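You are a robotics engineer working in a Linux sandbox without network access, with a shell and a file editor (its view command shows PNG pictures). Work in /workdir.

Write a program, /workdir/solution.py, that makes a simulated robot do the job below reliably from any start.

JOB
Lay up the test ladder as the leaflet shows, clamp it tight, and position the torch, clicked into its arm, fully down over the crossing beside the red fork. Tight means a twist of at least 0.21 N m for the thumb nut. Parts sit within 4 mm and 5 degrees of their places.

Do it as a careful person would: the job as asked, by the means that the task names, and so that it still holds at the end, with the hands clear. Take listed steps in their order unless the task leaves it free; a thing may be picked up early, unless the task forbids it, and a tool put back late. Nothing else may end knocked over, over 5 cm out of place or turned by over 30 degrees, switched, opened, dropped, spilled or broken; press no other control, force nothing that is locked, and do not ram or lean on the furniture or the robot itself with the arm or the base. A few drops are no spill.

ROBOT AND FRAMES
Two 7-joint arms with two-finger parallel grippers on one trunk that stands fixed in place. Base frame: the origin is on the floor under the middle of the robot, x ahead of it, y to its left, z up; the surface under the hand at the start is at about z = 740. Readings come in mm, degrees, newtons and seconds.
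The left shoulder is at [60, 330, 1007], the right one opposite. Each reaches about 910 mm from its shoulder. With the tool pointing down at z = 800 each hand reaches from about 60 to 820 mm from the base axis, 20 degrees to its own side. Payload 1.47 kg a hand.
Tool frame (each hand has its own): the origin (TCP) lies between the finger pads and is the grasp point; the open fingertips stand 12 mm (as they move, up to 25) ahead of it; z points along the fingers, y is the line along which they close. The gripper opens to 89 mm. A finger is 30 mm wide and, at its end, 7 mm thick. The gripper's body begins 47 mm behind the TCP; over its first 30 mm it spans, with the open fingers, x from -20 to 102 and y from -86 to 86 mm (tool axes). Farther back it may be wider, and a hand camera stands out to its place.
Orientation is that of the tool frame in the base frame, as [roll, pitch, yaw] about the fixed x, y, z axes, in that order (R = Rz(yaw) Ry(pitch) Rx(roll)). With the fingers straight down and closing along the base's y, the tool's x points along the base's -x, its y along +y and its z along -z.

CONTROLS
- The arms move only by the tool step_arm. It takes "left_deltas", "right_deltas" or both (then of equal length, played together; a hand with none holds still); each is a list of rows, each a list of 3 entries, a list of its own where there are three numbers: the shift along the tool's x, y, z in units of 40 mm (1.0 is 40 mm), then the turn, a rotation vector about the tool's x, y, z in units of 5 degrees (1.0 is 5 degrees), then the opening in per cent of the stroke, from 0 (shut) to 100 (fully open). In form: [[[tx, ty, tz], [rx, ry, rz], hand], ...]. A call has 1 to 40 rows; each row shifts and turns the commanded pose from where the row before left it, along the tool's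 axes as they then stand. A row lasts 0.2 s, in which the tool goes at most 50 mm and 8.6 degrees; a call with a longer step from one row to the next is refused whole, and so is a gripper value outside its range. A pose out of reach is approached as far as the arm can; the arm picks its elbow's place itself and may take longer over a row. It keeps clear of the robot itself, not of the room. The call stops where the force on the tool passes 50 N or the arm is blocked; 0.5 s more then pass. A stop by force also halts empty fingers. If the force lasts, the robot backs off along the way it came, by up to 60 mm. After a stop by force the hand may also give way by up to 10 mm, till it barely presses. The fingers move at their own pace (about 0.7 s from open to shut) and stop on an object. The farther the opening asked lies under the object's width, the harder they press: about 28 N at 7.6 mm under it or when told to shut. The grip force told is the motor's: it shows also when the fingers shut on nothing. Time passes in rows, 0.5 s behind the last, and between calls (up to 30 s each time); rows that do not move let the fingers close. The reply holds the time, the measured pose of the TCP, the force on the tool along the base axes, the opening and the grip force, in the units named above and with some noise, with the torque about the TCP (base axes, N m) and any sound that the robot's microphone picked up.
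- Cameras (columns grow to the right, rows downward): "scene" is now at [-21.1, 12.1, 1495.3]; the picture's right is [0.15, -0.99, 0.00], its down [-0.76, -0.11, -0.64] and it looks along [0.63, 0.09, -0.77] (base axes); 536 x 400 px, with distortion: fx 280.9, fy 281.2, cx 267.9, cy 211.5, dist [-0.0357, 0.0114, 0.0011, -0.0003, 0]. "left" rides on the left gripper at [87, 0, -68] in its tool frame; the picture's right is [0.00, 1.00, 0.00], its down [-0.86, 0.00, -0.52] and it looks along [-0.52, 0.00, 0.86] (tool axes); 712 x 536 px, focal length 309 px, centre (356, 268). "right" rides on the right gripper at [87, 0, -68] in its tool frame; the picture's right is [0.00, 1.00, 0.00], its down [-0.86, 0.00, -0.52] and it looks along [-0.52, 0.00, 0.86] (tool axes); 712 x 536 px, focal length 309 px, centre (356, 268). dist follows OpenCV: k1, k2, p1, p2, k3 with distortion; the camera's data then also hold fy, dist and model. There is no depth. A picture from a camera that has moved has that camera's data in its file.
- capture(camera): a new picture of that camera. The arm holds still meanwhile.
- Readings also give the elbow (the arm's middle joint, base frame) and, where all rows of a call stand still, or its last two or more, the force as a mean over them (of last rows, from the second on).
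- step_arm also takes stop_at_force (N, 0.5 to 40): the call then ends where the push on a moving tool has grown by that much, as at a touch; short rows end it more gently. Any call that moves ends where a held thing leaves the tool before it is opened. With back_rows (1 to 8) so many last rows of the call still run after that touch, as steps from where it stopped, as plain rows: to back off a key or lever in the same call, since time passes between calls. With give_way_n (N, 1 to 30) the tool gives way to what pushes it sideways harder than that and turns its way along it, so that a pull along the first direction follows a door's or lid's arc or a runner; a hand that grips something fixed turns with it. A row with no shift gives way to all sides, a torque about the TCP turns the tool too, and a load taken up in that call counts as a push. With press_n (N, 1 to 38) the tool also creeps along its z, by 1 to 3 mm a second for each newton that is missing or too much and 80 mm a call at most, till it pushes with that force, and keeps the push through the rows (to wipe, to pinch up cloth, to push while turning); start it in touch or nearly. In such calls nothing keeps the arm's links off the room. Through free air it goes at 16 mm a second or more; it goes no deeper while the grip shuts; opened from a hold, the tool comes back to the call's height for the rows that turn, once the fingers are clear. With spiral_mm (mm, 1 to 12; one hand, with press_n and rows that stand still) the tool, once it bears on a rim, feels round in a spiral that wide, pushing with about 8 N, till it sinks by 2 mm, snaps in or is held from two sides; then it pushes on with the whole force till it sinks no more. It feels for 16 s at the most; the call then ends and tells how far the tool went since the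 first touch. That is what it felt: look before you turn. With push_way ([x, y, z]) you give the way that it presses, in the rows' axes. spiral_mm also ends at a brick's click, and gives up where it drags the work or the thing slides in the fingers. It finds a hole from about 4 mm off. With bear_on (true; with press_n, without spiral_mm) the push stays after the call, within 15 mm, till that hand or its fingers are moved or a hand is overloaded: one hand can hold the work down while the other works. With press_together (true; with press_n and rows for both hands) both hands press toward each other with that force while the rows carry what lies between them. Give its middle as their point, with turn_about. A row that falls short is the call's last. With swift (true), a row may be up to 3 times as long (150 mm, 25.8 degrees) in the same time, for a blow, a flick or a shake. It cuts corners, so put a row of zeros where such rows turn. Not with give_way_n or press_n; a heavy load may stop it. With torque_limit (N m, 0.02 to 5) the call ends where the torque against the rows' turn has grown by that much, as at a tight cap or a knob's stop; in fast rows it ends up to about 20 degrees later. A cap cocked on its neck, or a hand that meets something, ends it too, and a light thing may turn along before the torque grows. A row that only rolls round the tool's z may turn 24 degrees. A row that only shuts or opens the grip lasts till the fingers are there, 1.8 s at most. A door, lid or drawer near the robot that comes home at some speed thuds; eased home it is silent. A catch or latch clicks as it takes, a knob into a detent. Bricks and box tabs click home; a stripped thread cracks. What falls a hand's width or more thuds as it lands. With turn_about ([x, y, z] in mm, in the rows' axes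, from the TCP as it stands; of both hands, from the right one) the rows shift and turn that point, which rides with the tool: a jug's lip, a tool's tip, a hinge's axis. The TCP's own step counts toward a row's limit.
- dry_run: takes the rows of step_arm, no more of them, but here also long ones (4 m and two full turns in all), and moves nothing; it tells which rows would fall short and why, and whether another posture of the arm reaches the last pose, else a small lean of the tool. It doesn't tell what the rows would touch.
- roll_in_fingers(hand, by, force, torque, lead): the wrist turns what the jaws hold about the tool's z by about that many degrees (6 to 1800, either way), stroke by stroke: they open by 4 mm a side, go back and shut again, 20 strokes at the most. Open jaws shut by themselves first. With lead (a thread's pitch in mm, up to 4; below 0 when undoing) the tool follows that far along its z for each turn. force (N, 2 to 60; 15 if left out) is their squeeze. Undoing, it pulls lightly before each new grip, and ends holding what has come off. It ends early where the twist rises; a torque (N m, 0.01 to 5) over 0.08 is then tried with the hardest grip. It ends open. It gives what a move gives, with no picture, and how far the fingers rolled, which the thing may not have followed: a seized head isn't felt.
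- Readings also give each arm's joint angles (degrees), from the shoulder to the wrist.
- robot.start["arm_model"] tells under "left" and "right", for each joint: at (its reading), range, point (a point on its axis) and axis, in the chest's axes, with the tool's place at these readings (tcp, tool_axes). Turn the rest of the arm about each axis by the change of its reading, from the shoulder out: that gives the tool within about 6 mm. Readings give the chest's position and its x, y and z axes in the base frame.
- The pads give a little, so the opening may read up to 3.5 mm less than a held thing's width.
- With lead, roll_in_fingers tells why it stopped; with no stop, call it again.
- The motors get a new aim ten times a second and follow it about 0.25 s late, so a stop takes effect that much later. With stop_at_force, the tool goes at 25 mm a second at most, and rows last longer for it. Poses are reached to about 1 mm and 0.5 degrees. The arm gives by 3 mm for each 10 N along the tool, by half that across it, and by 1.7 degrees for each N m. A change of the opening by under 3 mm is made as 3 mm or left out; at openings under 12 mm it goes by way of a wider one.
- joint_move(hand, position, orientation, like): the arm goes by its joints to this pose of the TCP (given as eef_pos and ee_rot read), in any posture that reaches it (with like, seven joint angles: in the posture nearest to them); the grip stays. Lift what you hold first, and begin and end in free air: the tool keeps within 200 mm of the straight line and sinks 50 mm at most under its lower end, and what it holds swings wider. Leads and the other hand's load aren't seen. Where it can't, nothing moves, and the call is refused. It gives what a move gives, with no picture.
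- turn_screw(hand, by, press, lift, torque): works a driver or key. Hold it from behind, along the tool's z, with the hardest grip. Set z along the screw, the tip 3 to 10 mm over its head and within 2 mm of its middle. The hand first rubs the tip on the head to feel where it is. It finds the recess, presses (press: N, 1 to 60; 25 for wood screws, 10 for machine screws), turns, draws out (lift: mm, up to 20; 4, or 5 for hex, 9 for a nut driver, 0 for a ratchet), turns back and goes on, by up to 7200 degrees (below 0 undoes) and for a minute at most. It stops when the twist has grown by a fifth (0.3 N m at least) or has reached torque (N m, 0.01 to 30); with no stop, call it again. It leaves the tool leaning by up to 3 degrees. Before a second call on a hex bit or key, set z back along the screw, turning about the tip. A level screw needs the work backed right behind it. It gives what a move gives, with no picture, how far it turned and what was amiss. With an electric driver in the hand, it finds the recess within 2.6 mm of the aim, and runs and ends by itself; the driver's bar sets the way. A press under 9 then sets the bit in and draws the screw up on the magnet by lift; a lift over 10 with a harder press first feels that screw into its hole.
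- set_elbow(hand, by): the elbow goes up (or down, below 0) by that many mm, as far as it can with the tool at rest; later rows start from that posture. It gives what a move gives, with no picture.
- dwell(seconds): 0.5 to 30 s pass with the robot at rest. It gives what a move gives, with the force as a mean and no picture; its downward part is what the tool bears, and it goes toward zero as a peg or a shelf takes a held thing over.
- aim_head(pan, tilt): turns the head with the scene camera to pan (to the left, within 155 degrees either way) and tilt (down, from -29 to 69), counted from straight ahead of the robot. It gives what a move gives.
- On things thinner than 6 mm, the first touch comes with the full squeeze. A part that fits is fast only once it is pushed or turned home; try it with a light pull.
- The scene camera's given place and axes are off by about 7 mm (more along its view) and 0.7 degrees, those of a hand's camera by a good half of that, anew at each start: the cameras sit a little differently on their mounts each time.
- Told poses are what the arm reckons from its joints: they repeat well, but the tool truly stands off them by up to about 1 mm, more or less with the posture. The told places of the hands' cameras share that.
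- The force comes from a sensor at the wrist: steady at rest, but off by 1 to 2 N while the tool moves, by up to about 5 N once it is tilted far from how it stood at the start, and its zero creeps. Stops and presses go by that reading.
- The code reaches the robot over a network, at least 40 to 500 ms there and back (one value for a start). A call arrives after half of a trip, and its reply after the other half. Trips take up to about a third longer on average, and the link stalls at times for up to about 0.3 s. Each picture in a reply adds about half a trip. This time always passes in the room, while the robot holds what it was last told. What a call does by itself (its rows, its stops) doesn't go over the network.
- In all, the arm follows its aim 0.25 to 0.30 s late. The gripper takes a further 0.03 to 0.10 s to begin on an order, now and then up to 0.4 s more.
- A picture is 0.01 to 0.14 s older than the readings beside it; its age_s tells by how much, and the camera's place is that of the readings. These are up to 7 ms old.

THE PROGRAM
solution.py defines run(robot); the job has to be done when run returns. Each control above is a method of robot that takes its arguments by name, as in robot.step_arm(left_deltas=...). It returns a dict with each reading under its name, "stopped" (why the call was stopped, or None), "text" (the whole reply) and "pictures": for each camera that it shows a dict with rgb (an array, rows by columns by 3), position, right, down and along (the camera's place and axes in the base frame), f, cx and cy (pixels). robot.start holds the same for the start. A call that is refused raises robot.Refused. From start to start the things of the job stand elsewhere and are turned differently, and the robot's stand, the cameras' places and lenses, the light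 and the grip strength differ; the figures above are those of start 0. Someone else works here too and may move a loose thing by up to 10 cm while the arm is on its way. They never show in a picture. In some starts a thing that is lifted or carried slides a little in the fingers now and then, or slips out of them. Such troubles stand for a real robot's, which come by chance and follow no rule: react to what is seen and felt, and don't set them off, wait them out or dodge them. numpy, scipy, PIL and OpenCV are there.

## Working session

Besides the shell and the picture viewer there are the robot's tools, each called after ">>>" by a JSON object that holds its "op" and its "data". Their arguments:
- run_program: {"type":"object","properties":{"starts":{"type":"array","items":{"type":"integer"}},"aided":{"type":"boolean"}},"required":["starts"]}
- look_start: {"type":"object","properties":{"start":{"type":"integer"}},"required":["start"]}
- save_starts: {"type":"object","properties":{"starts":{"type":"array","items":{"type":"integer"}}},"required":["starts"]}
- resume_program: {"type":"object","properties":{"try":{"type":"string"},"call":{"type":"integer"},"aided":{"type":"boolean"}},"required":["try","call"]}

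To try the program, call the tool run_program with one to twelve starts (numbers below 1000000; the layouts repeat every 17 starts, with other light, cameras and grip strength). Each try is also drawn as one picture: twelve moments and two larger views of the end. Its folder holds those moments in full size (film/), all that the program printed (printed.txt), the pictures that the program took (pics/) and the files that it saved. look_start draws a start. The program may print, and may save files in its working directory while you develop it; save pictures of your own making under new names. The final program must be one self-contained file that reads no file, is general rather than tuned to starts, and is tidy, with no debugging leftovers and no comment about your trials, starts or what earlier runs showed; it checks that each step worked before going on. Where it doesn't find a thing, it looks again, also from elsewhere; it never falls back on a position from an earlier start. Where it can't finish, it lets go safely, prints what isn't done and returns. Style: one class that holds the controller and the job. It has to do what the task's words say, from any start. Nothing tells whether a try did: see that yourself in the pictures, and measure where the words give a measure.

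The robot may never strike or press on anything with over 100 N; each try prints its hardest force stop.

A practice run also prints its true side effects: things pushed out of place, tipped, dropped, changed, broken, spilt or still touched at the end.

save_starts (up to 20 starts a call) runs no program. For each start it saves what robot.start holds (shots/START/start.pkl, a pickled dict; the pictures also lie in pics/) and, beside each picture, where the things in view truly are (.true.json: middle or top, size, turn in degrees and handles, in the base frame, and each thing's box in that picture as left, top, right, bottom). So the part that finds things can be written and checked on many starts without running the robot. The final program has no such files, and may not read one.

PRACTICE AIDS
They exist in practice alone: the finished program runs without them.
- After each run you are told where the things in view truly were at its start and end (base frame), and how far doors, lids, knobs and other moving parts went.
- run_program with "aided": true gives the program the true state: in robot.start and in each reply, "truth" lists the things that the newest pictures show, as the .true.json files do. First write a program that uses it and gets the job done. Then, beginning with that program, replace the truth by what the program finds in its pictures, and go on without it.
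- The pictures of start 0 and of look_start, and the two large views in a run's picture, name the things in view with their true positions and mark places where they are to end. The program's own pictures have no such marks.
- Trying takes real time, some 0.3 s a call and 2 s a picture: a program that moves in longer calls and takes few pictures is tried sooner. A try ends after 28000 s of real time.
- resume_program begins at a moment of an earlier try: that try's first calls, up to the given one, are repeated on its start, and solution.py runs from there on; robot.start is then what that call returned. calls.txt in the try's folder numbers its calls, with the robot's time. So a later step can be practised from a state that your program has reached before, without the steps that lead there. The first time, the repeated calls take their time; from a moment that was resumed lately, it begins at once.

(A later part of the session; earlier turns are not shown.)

```bash
cd /workdir; cat src/c_move.py
```

```text
# ---------------------------------------------------------------- the robot at work

def explore(start, end, passable):
    """Stops from start to end, found by growing a tree of passable legs from each; None if the trees never meet."""
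    chance, ends, trees = np.random.default_rng(0), np.array([start, end]), ([[start]], [[end]])
    turns = [*ends[:, :3, :3], *((swing(pose[:3, 2], -Z) @ pose)[:3, :3] for pose in ends)]

    def nearest(tree, pose):
        tips = np.array([way[-1] for way in tree])
        return tree[np.argmin(np.linalg.norm((tips - pose) * (50, 50, 50, 1), axis=(1, 2)))]

    for attempt in range(900):
        tree, target = trees[attempt % 2], np.eye(4)
        target[:3, 3] = chance.uniform(ends[:, :3, 3].min(0) - (220, 150, 0),
                                       ends[:, :3, 3].max(0) + (80, 150, 90 + attempt / 2))
        target[:3, :3] = turns[chance.integers(4)]
        way = nearest(tree, target)
        stop, reach = way[-1].copy(), chance.choice((25, 50, 100))
        stop[:3, 3] += reach * unit(target[:3, 3] - stop[:3, 3] if chance.random() < 0.7 else chance.normal(size=3) + Z)
        stop = stop @ turn(turn_vector(np.linalg.inv(stop) @ target), chance.choice((0, 0, 0.25, 1)))
        if passable(way[-1], stop):
            tree.append(way + [stop])
            other = nearest(trees[1 - attempt % 2], stop)
            if passable(stop, other[-1]):
                stops, kept = (tree[-1] + other[::-1])[::-1 if attempt % 2 else 1], [0]
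                while kept[-1] < len(stops) - 1:
                    farther = range(len(stops) - 1, kept[-1] + 1, -1)
                    kept.append(next((k for k in farther if passable(stops[kept[-1]], stops[k])), kept[-1] + 1))
                return [stops[k] for k in kept[1:]]
    return None


class LadderJob:
    """The controller of both arms and the job that they do."""

    def __init__(self, robot):
        self.robot, self.readings = robot, robot.start
        chest = np.array(robot.start["chest position"])
        self.shoulders = {hand: chest + robot.start["arm_model"][hand]["point"][0] for hand in HANDS}
        self.aims = {hand: self.told_pose(hand) for hand in HANDS}
        self.gaps = {hand: STROKE for hand in HANDS}
        self.jig = {hand: np.eye(4) for hand in HANDS}
        self.mounts = {hand: np.eye(4) for hand in HANDS}
        self.balances = {hand: np.zeros(3) for hand in HANDS}
        self.hands, self.parked, self.parts = list(HANDS), set(), []
        self.fixtures, self.stand = fixture_solids(), stand_solids(0, 0)
        self.setting, self.sunk, self.clicked = np.zeros(2), 0.0, False
        self.clues, self.evidence, self.tight, self.inspected = [], [], [], None
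        self.begun = self.doubted = False
        self.leaflet = leaflet_solids(shift(195, 75, BENCH), 330)
        self.skins, self.failures, self.load, self.patience = {}, [], None, MOST_SETBACKS

    # ------------------------------------------------------------ moving

    def call(self, control, **arguments):
        self.readings = getattr(self.robot, control)(**arguments)
        self.clicked |= "snap" in str(self.readings.get("heard"))
        return self.readings["stopped"]

    def told_pose(self, hand):
        """The tool's pose in the base frame."""
        pose = shift(*self.readings[hand + "_eef_pos"])
        pose[:3, :3] = Rotation.from_euler("xyz", self.readings[hand + "_ee_rot"], degrees=True).as_matrix()
        return pose

    def pose(self, hand):
        return np.linalg.inv(self.jig[hand]) @ self.told_pose(hand)

    def aim(self, hand):
        return np.linalg.inv(self.jig[hand]) @ self.aims[hand]

    def down(self, hand):
        """The way down, in the tool's axes."""
        return (-Z @ self.aim(hand)[:3, :3]).tolist()

    def gap(self, hand):
        return self.readings[hand + "_finger_gap"]

    def shoulder(self, hand):
        return apply(np.linalg.inv(self.jig[hand]), self.shoulders[hand])

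    def wrist_angle(self, hand):
        """The last joint's angle, counted about the way back along the tool."""
        model = self.robot.start["arm_model"][hand]
        return -self.readings[hand + "_joint angles"][6] * np.sign(np.dot(model["axis"][6], model["tool_axes"][2]))

    def posture(self, hand, poses):
        """How an arm with its elbow up would stand at these poses, and how near it is to its limits."""
        shoulder = self.shoulder(hand)
        across, along = poses[..., :3, 0], poses[..., :3, 2]
        forearm = behind = poses[..., :3, 3] - 247 * along - shoulder
        for _ in range(4):
            out = unit(forearm - dot(forearm, along)[..., None] * along)
            wrist = behind - 76 * out
            span = np.linalg.norm(wrist, axis=-1, keepdims=True)
            line = wrist / span
            up = unit(Z - line * line[..., 2:])
            bend = np.arccos(np.clip((span ** 2 + 351.2 ** 2 - 297.7 ** 2) / (702.4 * span), -1, 1)) + np.radians(12.75)
            forearm = np.cos(bend) * line - np.sin(bend) * up
        span, elbow = span[..., 0], wrist - 351.2 * forearm
        back, free = -dot(elbow[..., :2], unit(wrist[..., :2])), FENCE - shoulder[1]
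        roll = np.degrees(np.arctan2(dot(np.cross(across, out), along), dot(out, across)))
        twist, pitch = angle_between(np.cross(forearm, along), np.cross(up, line)), angle_between(forearm, along)
        strain = np.max([ramp(span, 600, 646), ramp(span, 290, 220), ramp(abs(roll), 120, 166),
                         ramp(twist, 60, 110), ramp(pitch, 30, 12), ramp(pitch, 130, 160),
                         ramp(back, free - 160, free - 90)], 0)
        return Record(strain=strain, roll=roll, wrist=wrist + shoulder, forearm=forearm)

    def leg(self, hand, start, end, roll, step=38.0):
        """Poses from start to end that keep the last joint, now at `roll`, within its range; and its last angle."""
        lean = swing(start[:3, 2], end[:3, 2])
        spin = turn_vector(np.linalg.inv(lean @ start) @ end)[2]
        wanted = float(self.posture(hand, end).roll)
        if abs(wanted - roll + spin) > 200:
            spin -= 360 * np.sign(wanted - roll + spin)
        lean, shoulder = turn_vector(lean), self.shoulder(hand)[:2]
        track = np.linspace(start[:3, 3], end[:3, 3], 40)
        if np.linalg.norm(end[:2, 3] - start[:2, 3]) > 150:
            radii = np.linspace(*(np.linalg.norm(pose[:2, 3] - shoulder) for pose in (start, end)), 40)
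            track[:, :2] = shoulder + unit(track[:, :2] - shoulder) * radii[:, None]
        marks = np.concatenate([[0], np.cumsum(np.linalg.norm(np.diff(track, axis=0), axis=1) + 1e-9)])
        count = int(np.ceil(max(marks[-1] / step, np.hypot(np.linalg.norm(lean), spin) / 6.6, 1)))
        shares = np.arange(1, count + 1)[:, None] / count
        shares = (shares + shares ** 2 * (3 - 2 * shares)) / 2
        poses = np.tile(np.eye(4), (count, 1, 1))
        poses[:, :3, :3] = (Rotation.from_rotvec(shares * lean, degrees=True).as_matrix() @ start[:3, :3]
                            @ Rotation.from_rotvec(shares * spin * Z, degrees=True).as_matrix())
        poses[:, :3, 3] = np.column_stack([np.interp(shares[:, 0] * marks[-1], marks, line) for line in track.T])
        return poses, wanted

    def path(self, hand, start, stops, step=38.0):
        roll, poses = float(self.posture(hand, start).roll), []
        if np.allclose(start, self.aim(hand), atol=0.01):
            roll += 360 * round((self.wrist_angle(hand) - roll) / 360)
        for stop in stops:
            leg, roll = self.leg(hand, start, stop, roll, step)
            poses, start = poses + list(leg), stop
        return np.array(poses)

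    def rows(self, hand, poses):
        steps = np.linalg.inv([self.aim(hand), *poses[:-1]]) @ poses
        opening = float(np.clip(100 * self.gaps[hand] / STROKE, 0, 100))
        return [[(step[:3, 3] / 40).tolist(), (spin / 5).tolist(), opening]
                for step, spin in zip(steps, turn_vector(steps))]

    def play(self, hand, poses, **options):
        """Run the tool through these poses; tells why it stopped, if it did."""
        self.parked.discard(hand)
        rows, stopped = self.rows(hand, poses), None
        while rows and not stopped:
            stopped, rows = self.call("step_arm", **{hand + "_deltas": rows[:40]}, **options), rows[40:]
        self.aims[hand] = self.told_pose(hand) if stopped else self.jig[hand] @ poses[-1]
        return stopped

    def settle(self, hand):
        """In free air, take the tool's pose for its aim if the two have come apart; tells by how much they had."""
        miss = np.linalg.inv(self.aims[hand]) @ self.told_pose(hand)
        miss = max(np.linalg.norm(miss[:3, 3]), 1.6 * np.linalg.norm(turn_vector(miss)))
        if miss > 1.6:
            self.aims[hand] = self.told_pose(hand)
        return miss

    def move(self, hand, *stops, step=38.0):
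        """Go through free air."""
        stopped = self.play(hand, np.array([*self.path(hand, self.aim(hand), stops, step), stops[-1]]))
        if stopped:
            raise RuntimeError(f"the {hand} hand was stopped: {stopped}")
        if self.settle(hand) > 8:
            self.back_out(hand)
            raise RuntimeError(f"the {hand} hand fell short of its goal")

    def back_out(self, hand):
        """Take a hand that has come to a limit of its arm a little way up, by the easiest way that it can go."""
        start, points, world = self.aim(hand), self.hand_points(self.gap(hand)), self.world()
        goals = np.array([shift(x, y, 35) @ start for x, y in product(both_ways(20, 45), repeat=2)])
        for goal in goals[np.argsort(self.posture(hand, goals).strain)]:
            if self.clear(hand, self.path(hand, start, [goal], 5.0), points, world, 0) and self.in_reach(hand, [goal]):
                self.feel(hand, goal)
                if self.settle(hand) < 8:
                    return

    def raise_elbow(self, hand):
        """Undo the twist that the shoulder gathers from move to move."""
        if abs(self.readings[hand + "_joint angles"][2]) > 30:
            self.call("set_elbow", hand=hand, by=150)
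            self.aims[hand] = self.told_pose(hand)

    def feel(self, hand, goal, force=4.5):
        """Go slowly toward the goal till something is touched; tells how far short of it the tool stands."""
        short = np.inf
        for step in (4.0, 2.0, 2.0):
            stopped = self.play(hand, self.path(hand, self.aim(hand), [goal], step), stop_at_force=force)
            if stopped and "as much as was asked" not in stopped:
                raise RuntimeError(f"the {hand} hand was stopped: {stopped}")
            before, short = short, float(np.linalg.norm(self.pose(hand)[:3, 3] - goal[:3, 3]))
            if not stopped or short < 2.5 or short > before - 3:
                break
        return short

    def spiral(self, hand):
        """Push straight down and feel round for a hole or a stud."""
        self.play(hand, np.array([self.aim(hand)] * 4), press_n=9, push_way=self.down(hand), spiral_mm=5)
        self.aims[hand] = self.told_pose(hand)

    def steer(self, hand, goal):
        """Bring a tool that drags something over the goal, aiming past it by what friction holds it back."""
        for _ in range(5):
            miss = (goal - self.pose(hand))[:2, 3]
            if 0.7 < np.linalg.norm(miss) < 12:
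                self.play(hand, np.array([shift(*0.8 * miss, 0) @ self.aim(hand)] * 2))

    def set_gap(self, hand, gap):
        self.gaps[hand] = gap
        self.play(hand, np.array([self.aim(hand)] * 2))

    # ------------------------------------------------------------ keeping clear

    def loose_solids(self, *left_out):
        return [solid for part in self.parts if not any(part is other for other in left_out)
                for solid in placed(part.pose, part.kind.solids)]

    def world(self, *left_out, sinking=False):
        """All known solids but those of the parts left out. A torch that is missing may stand in its holder or ring.

        For a hand that is `sinking` with the carriage, the mast is so much the taller.
        """
        solids = self.fixtures + self.stand + self.leaflet + self.loose_solids(*left_out)
        solids += placed(shift(0, 0, CARRIAGE_TRAVEL - self.sunk), self.stand[:3]) if sinking else []
        if self.missing(TORCH) and not (self.load and self.load.kind is TORCH):
            solids += placed(IN_HOLDER, TORCH.solids)
            solids += placed(ring_pose(*self.setting, self.sunk), TORCH.solids) if self.begun else []
        return bundle(solids)

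    def hand_points(self, gap):
        gap = round(gap)
        if gap not in self.skins:
            self.skins[gap] = np.concatenate(
                [skin(finger_solids(gap), 4), skin(linkage_solids(gap), 8), skin(HAND_BODY, 14)])
        return self.skins[gap]

    def hand_corners(self, gap):
        return np.concatenate([solid.corners for solid in finger_solids(gap) + linkage_solids(gap) + HAND_BODY])

    def rooms(self, hand, poses, points, world, enough=15.0):
        """Pose by pose, the clearance of these points of the tool and of the wrist."""
        arm = self.posture(hand, poses)
        for pose, wrist, forearm in zip(poses, arm.wrist, arm.forearm):
            balls = np.array([apply(pose, -220 * Z), apply(pose, -255 * Z),
                              wrist, wrist - 70 * forearm, wrist - 140 * forearm])
            yield min(clearance(apply(pose, points), world, enough), clearance(balls, world, 55 + enough) - 55)

    def clear(self, hand, poses, points, world, needed):
        rooms = self.rooms(hand, poses, points, world, max(np.max(needed) + 1, 3))
        return all(room >= need for room, need in zip(rooms, np.broadcast_to(needed, len(poses))))

    def route(self, hand, start, end, gap, world, load=None):
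        """The stops of a clear way between two poses, roomy if can be; or None."""
        return first_of(self.passage(hand, start, end, gap, world, load, growth)
                        for growth in (0.12 if load else 0.07, 0.05))

    def passage(self, hand, start, end, gap, world, load, growth):
        """A low way whose clearance grows at this rate with the distance from its ends. A load stays over the bench."""
        ends, points, margin, front = np.array([start, end]), self.hand_points(gap), 12.0, -np.inf
        if load:
            points = np.concatenate([points, apply(load.held, load.kind.points)])
            margin, front = 14 + 0.07 * load.kind.half, min(*ends[:, 0, 3], -140) - 3
        at_ends = np.array(list(self.rooms(hand, ends, points, world, margin)))
        allowed = max(0.999, self.posture(hand, start).strain + 0.01)

        def passable(*stops):
            poses = self.path(hand, stops[0], stops[1:], 18.0)
            distances = np.linalg.norm(poses[:, None, :3, 3] - ends[:, :3, 3], axis=2)
            needed = np.minimum((at_ends - 1.5 + growth * distances).min(1), margin)
            return (poses[:, 0, 3].min() > front and self.posture(hand, poses).strain.max() <= allowed
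                    and self.clear(hand, poses, points, world, needed))

        if not load and passable(start, end):
            return [end]
        detours = product((30, 60, 100, 140, 190), (0, 60, 130), (0, 70), (0, 70))
        for rise, pull, *backs in sorted(detours, key=lambda detour: np.dot(detour, (1, 0.4, 1.5, 1.5))):
            first, last = (pose @ shift(0, 0, -back) for pose, back in zip(ends, backs))
            high = [first.copy(), last.copy()]
            for stop in high:
                stop[:2, 3] += pull * unit((self.shoulder(hand) - stop[:3, 3])[:2])
                stop[0, 3], stop[2, 3] = max(stop[0, 3], front + 3), max(first[2, 3], last[2, 3]) + rise
            stops = [first] * bool(backs[0]) + high + [last] * bool(backs[1]) + [end]
            if passable(start, *stops):
                return stops
        return explore(start, end, passable)

    def in_reach(self, hand, stops):
        poses = self.path(hand, self.aim(hand), stops)
        poses = poses[np.unique(np.linspace(0, len(poses) - 1, 40).round().astype(int))]
        return "every row is in reach" in self.robot.dry_run(**{hand + "_deltas": self.rows(hand, poses)})

    def way_to(self, hand, goal):
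        """A clear way for the hand and what it holds that the arm can follow, or None."""
        stops = self.route(hand, self.aim(hand), goal, max(self.gap(hand), self.gaps[hand]), self.world(), self.load)
        return stops if stops and self.in_reach(hand, stops) else None

    def travel(self, hand, goal, onward):
        """Go to the goal, from where the tool is to go on to the pose `onward`."""
        self.park(other_hand(hand))
        stops = self.way_to(hand, goal)
        if stops is None:
            self.failures.append((hand, onward))
            raise RuntimeError(f"the {hand} hand has no clear way")
        self.move(hand, *stops)
        self.raise_elbow(hand)

    def park(self, hand):
        """Take an idle hand up and aside, out of the other's way."""
        if hand in self.parked:
            return
        side, shoulder = (1 if hand == "left" else -1), self.shoulder(hand)
        heading = side * max(12.0, np.degrees(np.arctan2(620 - side * shoulder[1], -shoulder[0])))
        goal = shift(*shoulder[:2], 1060) @ turn(Z, heading) @ shift(410, 0, 0) @ turn(Z, 100 * side) @ turn(Y, 180)
        self.gaps[hand] = STROKE if self.gaps[hand] == 0 else self.gaps[hand]
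        stops = self.route(hand, self.aim(hand), goal, self.gaps[hand], self.world())
        self.move(hand, *(stops or [shift(0, 0, 80) @ self.aim(hand), goal]))
        self.raise_elbow(hand)
        self.parked.add(hand)
```

```bash
cd /workdir; cat src/g_plan.py
```

```text
    # ------------------------------------------------------------ planning

    def taboo(self, hand, tools):
        """What these tool poses cost for being like ones that have failed."""
        failed = sum((np.einsum("...ij,ij", tools[..., :3, :3], tool[:3, :3]) > 2.9)
                     & (np.linalg.norm(tools[..., :3, 3] - tool[:3, 3], axis=-1) < 15)
                     for failed_hand, tool in self.failures if failed_hand == hand)
        return np.where(failed > 2, np.inf, 30.0 * failed)

    def lift(self, kind, pose):
        """How far a part at this pose has to go straight up before it is free."""
        points = apply(pose, kind.points)
        seated = kind is NUT or over_ladder(points) or clearance(points, bundle(self.fixtures + self.stand)) < -4
        return kind.lift if seated else 8.0

    def stances(self, hand, kind, grips, pose, drops=(0,)):
        """For each grip, the tool's poses on a part at this pose, and what they cost before clearances are counted."""
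        lift = self.lift(kind, pose)
        poses = np.concatenate([raised(drop, squared(kind, pose)) @ kind.symmetries for drop in drops])
        tools = poses[None] @ grips[:, None]
        tilts = angle_between(tools[..., :3, 2], -Z)
        lowest = (tools[..., 2, :3] @ self.hand_corners(kind.gaps[-1]).T).min(-1) + tools[..., 2, 3]
        usable = (tilts < 68) & (lowest > BENCH - 0.6)
        at_part = tools[usable]
        arm = self.posture(hand, np.array([at_part, raised(lift, at_part), at_part @ shift(0, 0, -HOVER)]))
        strain = arm.strain.max(0)
        costs = np.full(tilts.shape, np.inf)
        costs[usable] = np.where(strain < 0.96, 30 * strain + 0.02 * abs(arm.roll[0] - self.wrist_angle(hand)), np.inf)
        costs += 0.2 * tilts + 0.6 * np.maximum(0, tilts - 45) + 1.5 * np.repeat(drops, len(kind.symmetries))
        return Record(hand=hand, kind=kind, tools=tools, costs=costs + self.taboo(hand, tools), lift=lift)

    def roomiest(self, stances, grip, world, placing):
        """The cheapest tool pose for this grip once clearances are counted, with the opening to use there; or None."""
        hand, kind, costs, best = stances.hand, stances.kind, stances.costs[grip], None
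        snug = placing or (kind in BENT and stances.lift == kind.lift)
        gaps = (kind.width + 10, kind.width + 4.2) if snug and kind is not TORCH else kind.gaps
        for k in np.argsort(costs)[:28]:
            if costs[k] >= (best.cost - 1 if best else np.inf):
                break
            tool = stances.tools[grip, k]
            lifted = np.array([raised(height, tool) for height in np.linspace(1.5, stances.lift, 3)])
            backed = raised(1.5, tool @ np.array([shift(0, 0, -back) for back in (0, 12, 28, HOVER)]))
            if not self.clear(hand, lifted, self.hand_points(kind.width), world, 0.7):
                continue
            for gap, extra, needed in zip(gaps, (0, 5), (1.0, -1.6 if snug else 1.0)):
                if self.clear(hand, backed, self.hand_points(gap), world, needed):
                    ease = clearance(apply(raised(5, tool), self.hand_points(gap)), world, 5)
                    cost = costs[k] + extra + 3 * (5 - ease)
                    if not best or cost < best.cost:
                        best = Record(cost=cost, tool=tool, gap=gap, lift=stances.lift)
                    if ease > 3.5:
                        break
        return best

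    def plan(self, part, goal, final, hands=None, own=None):
        """The best hand and grip to bring a part to the goal in one go, or None. It may have grips of its `own`."""
        kind, world, options, best = part.kind, self.world(part), [], None
        grips, grip_costs = (own or kind).grips, (own or kind).grip_costs
        around_goal = self.world(part, sinking=True) if final and kind is TORCH else world
        for hand in hands or self.hands:
            picks = self.stances(hand, kind, grips, part.pose)
            puts = self.stances(hand, kind, grips, goal, kind.drops if final or kind in BENT else (0,))
            extra = grip_costs + 8 * (hand in self.parked)
            bounds = extra + picks.costs.min(1) + puts.costs.min(1)
            options += [(bound, extra[k], k, picks, puts) for k, bound in enumerate(bounds) if bound < np.inf]
        for bound, extra, k, picks, puts in sorted(options, key=lambda option: option[0]):
            if best and bound > best.cost - 8:
                break
            pick = self.roomiest(picks, k, world, False)
            put = pick and self.roomiest(puts, k, around_goal, True)
            if put and (not best or extra + pick.cost + put.cost < best.cost):
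                best = Record(cost=extra + pick.cost + put.cost, part=part, goal=goal, final=final, hand=picks.hand,
                              held=np.linalg.inv(grips[k]), pick=pick, put=put, own=own)
        return best

    def grip_cost(self, part, count=None):
        """The cost of the handiest grip on a part, if so many are tried; infinite if none has room."""
        kind, world = part.kind, self.world(part)
        stances = [self.stances(hand, kind, kind.grips, part.pose) for hand in self.hands]
        options = [(cost, k, picks) for picks in stances for k, cost in enumerate(kind.grip_costs + picks.costs.min(1))]
        options = sorted(options, key=lambda option: option[0])[:count]
        return next((cost for cost, k, picks in options if self.roomiest(picks, k, world, False)), np.inf)

    def can_take(self, part):
        return self.grip_cost(part) < np.inf

    def waiting_places(self, part):
        """Free places on bench or slats for a part, with costs: open to above, in easy reach, away from the edge."""
        kind = part.kind
        world = bundle(self.fixtures[1:] + self.stand + stand_solids(*HOME_SETTING) + self.leaflet
                       + self.loose_solids(part))
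        grid = np.array([*product(range(-172, 300, 16), range(-620, 621, 20), [BENCH]),
                         *product([-4], range(250, 405, 8), [SLATS])])
        tall = world.high[:, 2] > 830
        outside = np.maximum(np.maximum(world.low[tall] - grid[:, None], grid[:, None] - world.high[tall]), 0)[..., :2]
        costs = 0.4 * np.maximum(0, 130 - np.linalg.norm(outside, axis=2).min(1))
        costs += 0.3 * np.maximum(0, -140 - grid[:, 0])
        costs += 0.02 * np.linalg.norm(grid - part.pose[:3, 3], axis=1)
        hands = self.nearest_hands(part.pose[:3, 3])
        for hand in hands[:1 if kind in BENT and np.linalg.norm(self.shoulder(hands[0])[:2]) < 680 else 2]:
            reach = np.linalg.norm((grid - self.shoulder(hand))[:, :2], axis=1)
            costs += 0.1 * np.maximum(0, reach - 620) + 0.3 * np.maximum(0, 340 - reach)
        places = [(-40, IN_HOLDER)] * (kind is TORCH)
        for rest in kind.rests:
            shape, found, steady = apply(rest, kind.points[::5]), [], kind is NUT and rest[2, 2] > 0.9
            quarter_turns = round(kind.rests[0][2, 2] - rest[2, 2])
            extra = 0.05 * angle_between(rest[:3, 2], part.pose[:3, 2]) + (0, 60, 400)[quarter_turns]
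            for k in np.argsort(costs):
                racked = grid[k, 2] == SLATS and kind in BENT and abs(rest[0, 2]) > 0.99
                points = shape + grid[k] + 18 * Z * racked
                if points[:, 0].min() > BENCH_X[0] + (20 if steady else 40) and np.abs(points[:, 1]).max() < 640 \
                        and all(np.linalg.norm(grid[k] - place) > 90 for place in found) \
                        and not over_ladder(points) and clearance(points, world, 18) > 17:
                    found.append(grid[k])
                    places.append((costs[k] + extra, shift(*grid[k]) @ rest))
                    if len(found) == (6 if rest[2, 2] > 0.9 else 2):
                        break
        places = [(cost, place) for cost, place in places if misplacement(kind, part.pose, place) > 15]
        return sorted(places, key=lambda option: option[0])

    def plan_aside(self, part, goals=(), own=None):
        """A way to set a part down so that it can go on to one of the goals, if any are given; or None.

        A nut that is merely turned nearer to upright counts as well, and so does one left on its head in the open.
        """
        if not (own or self.can_take(part)):
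            return None
        origin, plans = part.pose, []
        for cost, place in self.waiting_places(part):
            if len(plans) == 2 or (plans and cost > plans[0].cost - 30):
                break
            plan = self.plan(part, place, False, own=own)
            if plan:
                part.pose = place
                onward = first_of(self.plan(part, goal, True) for goal in goals)
                part.pose, righted = origin, part.kind is NUT and not -0.9 < place[2, 2] < origin[2, 2] + 0.25
                plan.cost += cost + (onward.cost if onward else 40)
                plans += [plan] * bool(onward or righted or not goals)
        return min(plans, key=lambda plan: plan.cost, default=None)

    def free_seats(self, kind):
        """Where parts of this kind still have to be put, the places farthest to the robot's side first."""
        middle = np.mean([self.shoulder(hand)[1] for hand in self.hands])
        seats = [raised(THREAD_LENGTH * (kind is NUT), seat) for other, seats in LAYERS if other is kind
                 for seat in seats if not any(part.seat is seat for part in self.parts)]
        return sorted(seats, key=lambda seat: -abs(seat[1, 3] - middle))

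    def plan_seating(self, parts, seats):
        """A way to bring one of these parts straight to one of the seats, or None."""
        for seat in seats:
            plans = []
            for part in sorted(parts, key=lambda part: np.linalg.norm(part.pose[:3, 3] - seat[:3, 3])):
                others = self.loose_solids(part, *(other for other in self.parts if other.seat is not None))
                if not others or clearance(apply(seat, part.kind.points), bundle(others)) > 2:
                    plans += filter(None, [self.plan(part, seat, True)])
                if plans and plans[-1].cost < 45:
                    break
            if plans:
                return min(plans, key=lambda plan: plan.cost)
        return None

    def astray(self, kind):
        """The parts that lie in the ladder's way while those of this kind are laid, the topmost first."""
        due = [other.name for other, _ in LAYERS]
        due = due[:due.index(kind.name) + 1 + (kind is LONG_BAR)]
        return sorted((part for part in self.parts if (part.seat is None or part.kind.name not in due)
                       and over_ladder(apply(part.pose, part.kind.points))), key=lambda part: -part.pose[2, 3])

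    def next_plan(self, kind, astray, loose):
        """The next move of a part that is astray, or else of a loose one of this kind, toward its seat; or None.

        The dark bar is hard to measure on the plate, so from there it goes back to the bench if it can.
        """
        seats = self.free_seats(kind)
        for parts, goals in ((astray, []), (loose, seats[:2])):
            ready = [part for part in parts if part.kind is kind and self.can_take(part)]
            plan = kind is SHORT_BAR and parts is astray and first_of(map(self.plan_aside, parts))
            plan = plan or self.plan_seating(ready, seats)
            plan = plan or first_of(self.plan_aside(part, goals) for part in parts)
            if plan:
                return plan
        return None

    def improvise(self, part, hands):
        """Makeshift grips, or None: off the middle of a bent part, or by the fingers' very corners on a pin or nut."""
        kind, world, lift = part.kind, self.world(part), self.lift(part.kind, part.pose)
        if kind in BENT:
            places, sound = np.array([26, -26, 40, -40]), kind.grip_costs < SOUND
            return Record(grips=np.concatenate([along(kind, place) @ kind.grips[sound] for place in places]),
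                          grip_costs=np.add.outer(abs(places), kind.grip_costs[sound]).ravel())
        base, points = squared(kind, part.pose), self.hand_points(kind.gaps[-1])
        low, high = np.unique(max(kind.solids, key=lambda solid: solid.corners[:, 0].max()).corners[:, 2])

        def grip(place, spin, lean, across, behind):
            return shift(0, 0, place) @ turn(Z, spin) @ turn(Y, lean) @ shift(across, 0, behind - fingertip(kind.width))

        def shortfall(values):
            tool, (place, _, _, across, behind) = base @ grip(*values), values
            if angle_between(tool[:3, 2], -Z) > 66:
                return 99.0
            poses = np.array([raised(lift, tool), *(tool @ shift(0, 0, -back) for back in (0, 20, HOVER))])
            strain, hand = min((self.posture(hand, poses).strain.max() + min(1, self.taboo(hand, tool) / 70), hand)
                               for hand in hands)
            hold = min(15 - abs(across), behind, place - low + 1, high - place + 1)
            return 30 * max(0, strain - 0.9) - min(hold - 0.7, *self.rooms(hand, poses, points, world, 5))

        bounds, chance = np.array([(low, high), (0, 360), (0, 360), (-13, 13), (1.5, 8)]), np.random.default_rng(0)
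        trials = chance.uniform(*bounds.T, (9000, 5))
        trials[:, 3:] = np.column_stack([chance.choice((-12, 0, 12), len(trials)), np.full(len(trials), 3)])
        trials = np.array(sorted(trials, key=shortfall)[:45]) + chance.normal(size=(45, 5)) * (0, 0, 0, 0.4, 0.4)
        best = min((differential_evolution(shortfall, bounds, init=group, maxiter=40, tol=0, polish=False, seed=0)
                    for group in (trials[:15], trials[15::2], trials[16::2])), key=lambda result: result.fun)
        return Record(grips=grip(*best.x)[None], grip_costs=np.zeros(1)) if best.fun < -1.05 else None

    def plan_pluck(self, part):
        """A way to get a part that no usual grip can take out into the open, or None."""
        own = not self.can_take(part) and self.improvise(part, self.hands)
        return self.plan_aside(part, own=own) if own else None

    def nudges(self, part, anywhere):
        """Shifts along which a part can slide, to where it is easier to grip or else `anywhere`; the best first."""
        origin, world, present, found = part.pose, self.world(part), self.grip_cost(part, 16), []
        points = apply(raised(3, origin), part.kind.points)
        room = min(clearance(points, world), 0.5) - 1
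        outward = unit(origin[:3, 3] - self.shoulder(self.nearest_hands(origin[:3, 3])[0]))
        for distance, heading in product((25, 45, 70, 95, 125), range(0, 360, 30)):
            way = turn(Z, heading)[:3, 0]
            x, y, _ = origin[:3, 3] + distance * way
            if x > BENCH_X[0] + 45 and abs(y) < 600 and ground_height(x, y) > points[:, 2].min() - 18 \
                    and all(cost > 0.1 * distance for cost, _ in found) \
                    and all(clearance(points + gone * way, world) > room for gone in range(5, distance + 1, 5)):
                part.pose = shift(*distance * way) @ origin
                cost = abs(way @ origin[:3, 2]) + 0.3 * way @ outward if anywhere else self.grip_cost(part, 16)
                part.pose = origin
                found += [(cost + 0.1 * distance, distance * way)] * bool(cost < present - 10)
        return [way for _, way in sorted(found, key=lambda option: option[0])]

    def plan_nudge(self, part, gripping, anywhere=False):
        """A way to slide a part, held anywhere along it or else pressed on its top with the shut fingers; or None."""
        kind, world, options = part.kind, self.world(part), []
        if gripping and kind not in BENT:
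            return None
        gap, tools = (kind.gaps[-1], towing_poses(part)) if gripping else (0, pressing_poses(part))
        fingers = self.hand_points(gap)
        for hand in self.hands:
            strain = self.posture(hand, tools).strain
            costs = (30 * strain + 0.5 * angle_between(tools[:, :3, 2], -Z) + self.taboo(hand, tools)
                     + 0.05 * np.linalg.norm(tools[:, :3, 3] - part.pose[:3, 3], axis=1))
            for k in np.flatnonzero((strain < 0.9) & (costs < 70)):
                backed = raised(1.5, tools[k]) @ [shift(0, 0, -back) for back in (0, 20, HOVER)]
                room = min(self.rooms(hand, backed, fingers, world, 5))
                options += [(costs[k] - 3 * room, hand, tools[k])] * bool(room > 1.5)
        for way in self.nudges(part, anywhere) if options else ():
            for _, hand, tool in sorted(options, key=lambda option: option[0]):
                poses = raised(1.5, self.path(hand, tool, [shift(*way) @ tool], 5.0))
                if self.posture(hand, poses).strain.max() < 0.96 and self.clear(hand, poses, fingers, world, 1.5):
                    return Record(part=part, hand=hand, tool=tool, gap=gap, way=way)
        return None
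```

```bash
cd /workdir; cat src/h_handle.py
```

```text
    # ------------------------------------------------------------ handling

    def holds(self, hand, width):
        return width - 4.5 < self.gap(hand) < width + 2.5

    def let_go(self, hand, gap):
        """Open the fingers and draw them back."""
        self.load = None
        self.set_gap(hand, gap)
        self.feel(hand, raised(1.5, self.aim(hand)) @ shift(0, 0, -HOVER), 10)
        self.settle(hand)

    def hover(self, hand, stance):
        self.gaps[hand] = stance.gap
        self.travel(hand, raised(1.5, stance.tool) @ shift(0, 0, -HOVER), stance.tool)

    def grip(self, hand, stance, width):
        """Go in from hovering and shut the fingers on something of this width."""
        if self.feel(hand, stance.tool) < 3.5:
            self.set_gap(hand, 0)
        if self.gaps[hand] or not self.holds(hand, width):
            self.failures.append((hand, stance.tool))
            self.let_go(hand, stance.gap)
            raise RuntimeError("a grip missed")

    def approach(self, plan):
        """Measure the part from close by and hover over it; returns the plan made anew, or None."""
        hand, part, seat = plan.hand, plan.part, plan.part.seat
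        views = [self.look_across(hand, part, plan.pick.tool)]
        self.hover(hand, plan.pick)
        if not self.confirm(part, views + [self.look(hand)]) or part.seat is not seat:
            return None
        anew = self.plan(part, plan.goal, plan.final, [hand], plan.own and self.improvise(part, [hand]))
        if not anew:
            self.failures += [(hand, plan.pick.tool)] * 2
            return None
        ends = [raised(stance.lift, stance.tool) for stance in (anew.pick, anew.put)]
        if not self.route(hand, *ends, part.kind.width, self.world(part), Record(kind=part.kind, held=anew.held)):
            self.failures += [(hand, anew.pick.tool), (hand, anew.put.tool)]
            raise RuntimeError(f"there is no clear way for a {part.kind.name}")
        self.hover(hand, anew.pick)
        return anew

    def take(self, plan):
        hand, part = plan.hand, plan.part
        self.grip(hand, plan.pick, part.kind.width)
        held = plan.held.copy()
        held[[0, 2], 3] = apply(np.linalg.inv(self.pose(hand)), part.pose[:3, 3])[[0, 2]]
        self.forget(part)
        self.load = Record(part=part, kind=part.kind, held=held, plan=plan, rise=0.0, staying=False)
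        if self.feel(hand, raised(plan.pick.lift, self.aim(hand)), 15) > 4:
            self.failures.append((hand, plan.pick.tool))
            raise RuntimeError(f"a {part.kind.name} is stuck")

    def set_down(self, hand, stance, pose):
        """Leave the load at this pose, and see where it has come to lie."""
        part = self.load.part
        part.pose, part.seat = pose, seat_near(part.kind, pose, TOLERANCE)[0]
        self.parts.append(part)
        self.let_go(hand, stance.gap)
        self.check(hand, part)

    def ease_in(self, hand, kind, tool, enough):
        """Help a part that bears on the rim of its seat to find its way in, till the tool is down to this height."""
        if kind in (PIN, NUT):
            return self.spiral(hand)
        axis, force = (X, 5) if kind is TORCH else ((tool @ self.load.held)[:3, 2], 9)
        for lengthwise, sideways in WIGGLE:
            goal, above = shift(*lengthwise * axis + sideways * np.cross(Z, axis)) @ tool, raised(4, self.aim(hand))
            stops = [above, raised(above[2, 3] - goal[2, 3], goal)]
            self.play(hand, self.path(hand, self.aim(hand), stops, 4.0), stop_at_force=12)
            self.feel(hand, raised(-1, goal), force)
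            if self.pose(hand)[2, 3] < enough:
                break

    def deliver(self, plan):
        """Bring the load to its goal."""
        hand, kind = plan.hand, plan.part.kind
        tool = plan.put.tool @ plan.held @ np.linalg.inv(self.load.held)
        self.travel(hand, raised(plan.put.lift, tool), plan.put.tool)
        self.load.rise = plan.put.lift
        self.feel(hand, raised(-1, tool))
        drop = (plan.put.tool @ plan.held - plan.goal)[2, 3]
        home, entered = (tool[2, 3] + max(2.5, leeway - drop) for leeway in (kind.leeway / 2, kind.leeway))
        if plan.final and self.pose(hand)[2, 3] > home:
            self.ease_in(hand, kind, tool, home)
        if plan.final and self.pose(hand)[2, 3] > entered + 1:
            self.failures.append((hand, plan.put.tool))
            raise RuntimeError(f"a {kind.name} would not go into its seat")
        if plan.final and kind is TORCH:
            self.click_in(hand)
            self.set_down(hand, plan.put, raised(TORCH_UP - RING_UP, ring_pose(*self.setting, self.sunk)))
        else:
            self.set_down(hand, plan.put, plan.goal)

    def carry_out(self, plan):
        plan = self.approach(plan)
        if plan:
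            self.take(plan)
            self.deliver(plan)

    def check(self, hand, part):
        """Measure a part that the hand has just left."""
        self.confirm(part, [self.look(hand), self.look_across(hand, part, self.pose(hand) @ shift(0, 0, HOVER))])

    def put_back(self):
        """After a setback, take the load back to where it lay, or else straight down; if it is gone, note where."""
        load, hand, pick = self.load, self.load.plan.hand, self.load.plan.pick
        if not self.holds(hand, load.kind.width):
            self.clues.append((*apply(self.pose(hand), load.held[:3, 3])[:2], PLATE))
            self.inspected = None
            return self.let_go(hand, pick.gap)
        if not load.staying and np.linalg.norm((self.aim(hand) - pick.tool)[:2, 3]) > 5:
            load.staying = True
            if self.feel(hand, raised(load.rise, self.aim(hand)), 15) < 8:
                self.travel(hand, raised(pick.lift, pick.tool), pick.tool)
        lowest = apply(self.aim(hand) @ load.held, load.kind.points)[:, 2].min()
        self.feel(hand, raised(BENCH - lowest - 1, self.aim(hand)), 7)
        self.set_down(hand, pick, self.pose(hand) @ load.held)

    # ------------------------------------------------------------ making room

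    def work_on(self, parts, planner):
        """Carry out what the planner finds for these parts. Failing that, look for them anew, and then make room."""
        plan, doubted, self.doubted = planner(), self.doubted, False
        if plan:
            self.carry_out(plan)
        elif doubted:
            self.make_room(parts, planner)
        else:
            self.doubted = True
            for part in parts:
                self.lose(part)

    def make_room(self, parts, planner):
        """Move what is in the way of these parts, or get them out into the open, by the gentlest means that will do."""
        def plucking(kinds=(PIN, NUT)):
            return first_of(self.plan_pluck(part) for part in parts if part.kind in kinds)

        def nudging(**manner):
            return first_of(self.plan_nudge(part, **manner) for part in parts + blockers)

        blockers = self.blockers(parts, planner)
        plan = (first_of(map(self.plan_aside, blockers)) or self.swing_aside(planner) or nudging(gripping=True)
                or plucking() or self.swing_aside(plucking) or nudging(gripping=False)
                or plucking(BENT) or nudging(gripping=False, anywhere=True))
        if not plan:
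            raise RuntimeError(f"a {parts[0].kind.name} cannot be moved")
        if hasattr(plan, "way"):
            self.nudge(plan)
        else:
            self.carry_out(plan)

    def blockers(self, parts, planner):
        """The loose parts near these without which the planner would find a way: each alone, or else all together."""
        def helps(*others):
            origins = [other.pose for other in others]
            for other in others:
                other.pose = raised(-500, other.pose)
            plan = planner()
            for other, origin in zip(others, origins):
                other.pose = origin
            return plan

        def looms(other):
            points = apply(other.pose, other.kind.points)
            reach = 80 + points[:, 2].max() - BENCH
            return (other.seat is None and not any(other is part for part in parts)
                    and clearance(points, solids, reach) < reach)

        solids = bundle([solid for part in parts for solid in placed(part.pose, part.kind.solids)])
        near = list(filter(looms, self.parts))
        return list(filter(helps, near)) or (near if len(near) > 1 and helps(*near) else [])

    def swing_aside(self, planner):
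        """Set the stand so that the planner finds a way, and return that; None if no setting helps."""
        before = self.setting
        for setting in SPARE_SETTINGS:
            self.note_stand(setting, self.sunk)
            helps = planner()
            self.note_stand(before, self.sunk)
            if helps:
                self.set_stand(setting, 4)
                return planner()
        return None

    def nudge(self, plan):
        """Slide a part along the bench; it is looked for afterwards."""
        hand, part = plan.hand, plan.part
        self.hover(hand, plan)
        self.failures.append((hand, plan.tool))
        part.pose = shift(*plan.way / 2) @ part.pose
        self.lose(part)
        if plan.gap:
            self.grip(hand, plan, part.kind.width)
            self.feel(hand, shift(*plan.way + 1.5 * Z) @ self.aim(hand), 12)
        elif self.feel(hand, raised(-5, plan.tool), 3) < 15:
            poses = self.path(hand, self.aim(hand), [shift(*plan.way) @ self.aim(hand)], 4.0)
            self.play(hand, poses, press_n=9 if part.kind in BENT else 4, push_way=self.down(hand))
            self.aims[hand] = self.told_pose(hand)
            self.feel(hand, raised(4, self.aim(hand)), 10)
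        self.let_go(hand, plan.gap)

    # ------------------------------------------------------------ clamping

    def tighten(self, nut):
        """Screw down a nut that sits on its stud."""
        world, best = self.world(nut), None
        pose = shift(*nut.seat[:2, 3], nut.pose[2, 3])
        for hand, spin in product(self.hands, SPINS):
            tool = pose @ spin @ NUT.grips[0]
            strokes = np.array([raised(height, tool) @ turn(Z, angle)
                                for height, angle in product((0, HOVER), range(-60, 61, 15))])
            cost = (60 * self.posture(hand, strokes).strain.max() + 5 * (hand in self.parked)
                    - min(self.rooms(hand, strokes, apply(shift(0, 0, -12), self.hand_points(NUT.gaps[0])), world)))
            if not best or cost < best.cost:
                best = Record(cost=cost, hand=hand, tool=tool, gap=NUT.gaps[0])
        hand, stopped = best.hand, None
        self.hover(hand, best)
        self.grip(hand, best, NUT.width)
        while not stopped and self.pose(hand)[2, 3] > best.tool[2, 3] - 11:
            stopped = self.call("roll_in_fingers", hand=hand, by=1800, lead=THREAD_PITCH, torque=NUT_TORQUE)
        self.aims[hand] = self.told_pose(hand)
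        nut.pose = raised(self.pose(hand)[2, 3] - best.tool[2, 3], pose)
        self.let_go(hand, NUT.gaps[0])
        self.check(hand, nut)
        if "twist" not in (stopped or "") or nut.seat is None or nut.pose[2, 3] > nut.seat[2, 3] + 5:
            raise RuntimeError("a nut did not come tight")
        self.tight.append(nut.seat)

    # ------------------------------------------------------------ the torch and its stand

    def note_stand(self, setting, sunk):
        self.setting, self.sunk = setting, float(np.clip(sunk, 0, CARRIAGE_TRAVEL))
        self.stand = stand_solids(*setting, self.sunk)

    def ring_offset(self, setting):
        """How far the ring is from where this setting would bring it."""
        return np.linalg.norm((ring_pose(*setting) - ring_pose(*self.setting))[:3, 3])

    def drag(self, setting, torch=None):
        """Swing the mast and slide the boom, by the ring or by the torch in it, which is pressed home if need be."""
        width, height = (TORCH.width, 46) if torch else (RING_WIDTH, -12)
        before, best, points = self.setting, None, self.hand_points(width + 17)
        count = int(max(abs(setting - before) / (3, 6))) + 2
        rings = np.array([ring_pose(*between, self.sunk) for between in np.linspace(before, setting, count)])
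        worlds = []
        for end in (setting, before):
            self.note_stand(end, self.sunk)
            worlds.append(self.world(torch, sinking=bool(torch)))
        for hand, flip, lean in product(self.hands, (0, 180), both_ways(15, 30)):
            tools = (rings @ shift(0, 0, height) @ turn(Y, 180 + lean) @ turn(Z, flip)
                     @ shift(0, 0, 6 - fingertip(width)))
            arm = self.posture(hand, np.concatenate([tools, tools @ shift(0, 0, -HOVER)]))
            room = min(min(self.rooms(hand, tool, points, world)) for tool, world in zip(tools[[-1, 0], None], worlds))
            cost = 60 * arm.strain.max() + 0.3 * abs(lean) + 99 * (room < 2 or np.ptp(arm.roll) > 180)
            cost += self.taboo(hand, tools[0])
            if not best or cost < best.cost:
                best = Record(cost=cost, hand=hand, tool=tools[0], tools=tools, gap=width + 17)
        hand = best.hand
        self.hover(hand, best)
        self.grip(hand, best, width)
        stopped = self.play(hand, np.array([*best.tools[1:], best.tools[-1]]))
        if torch and not (self.clicked and self.sunk > CARRIAGE_TRAVEL - 2):
            self.press_home(hand)
        self.steer(hand, best.tools[-1])
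        self.note_stand(stand_setting((self.pose(hand) @ np.linalg.inv(best.tool) @ rings[0])[:3, 3]), self.sunk)
        if torch:
            torch.pose = raised(TORCH_UP - RING_UP, ring_pose(*self.setting, self.sunk))
        self.let_go(hand, best.gap)
        if torch:
            self.check(hand, torch)
        if stopped:
            raise RuntimeError(f"the stand would not move: {stopped}")

    def set_stand(self, setting, within=1.5):
        """Bring the empty ring to this setting."""
        for _ in range(5):
            place = [ring_pose(*self.setting, self.sunk)[:3, 3]]
            views = self.survey(place)
            if not (self.measure_ring(views) or self.measure_ring(self.survey(place, views))):
                raise RuntimeError("the torch ring was not found")
            if self.ring_offset(setting) < within:
                return
            self.drag(setting)
        raise RuntimeError("the stand could not be set")

    def click_in(self, hand):
        """Click the torch into the ring in which it stands, and lower it over the crossing."""
        here, self.load.staying = self.pose(hand), True
        self.press_home(hand)
        self.steer(hand, shift(*CROSSING - ring_pose(*self.setting)[:3, 3]) @ here)
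        self.note_stand(stand_setting((ring_pose(*self.setting) + self.pose(hand) - here)[:3, 3]), self.sunk)

    def press_home(self, hand):
        """Press on the torch till the carriage is at its stop, and harder if it hasn't clicked yet."""
        self.feel(hand, raised(min(0, self.sunk + 4 - CARRIAGE_TRAVEL), self.aim(hand)), 17)
        for force in (18, 26, 34):
            self.play(hand, self.path(hand, self.aim(hand), [raised(-22, self.aim(hand))], 0.6), stop_at_force=force)
            if self.clicked:
                break
        self.note_stand(self.setting, CARRIAGE_TRAVEL)
```

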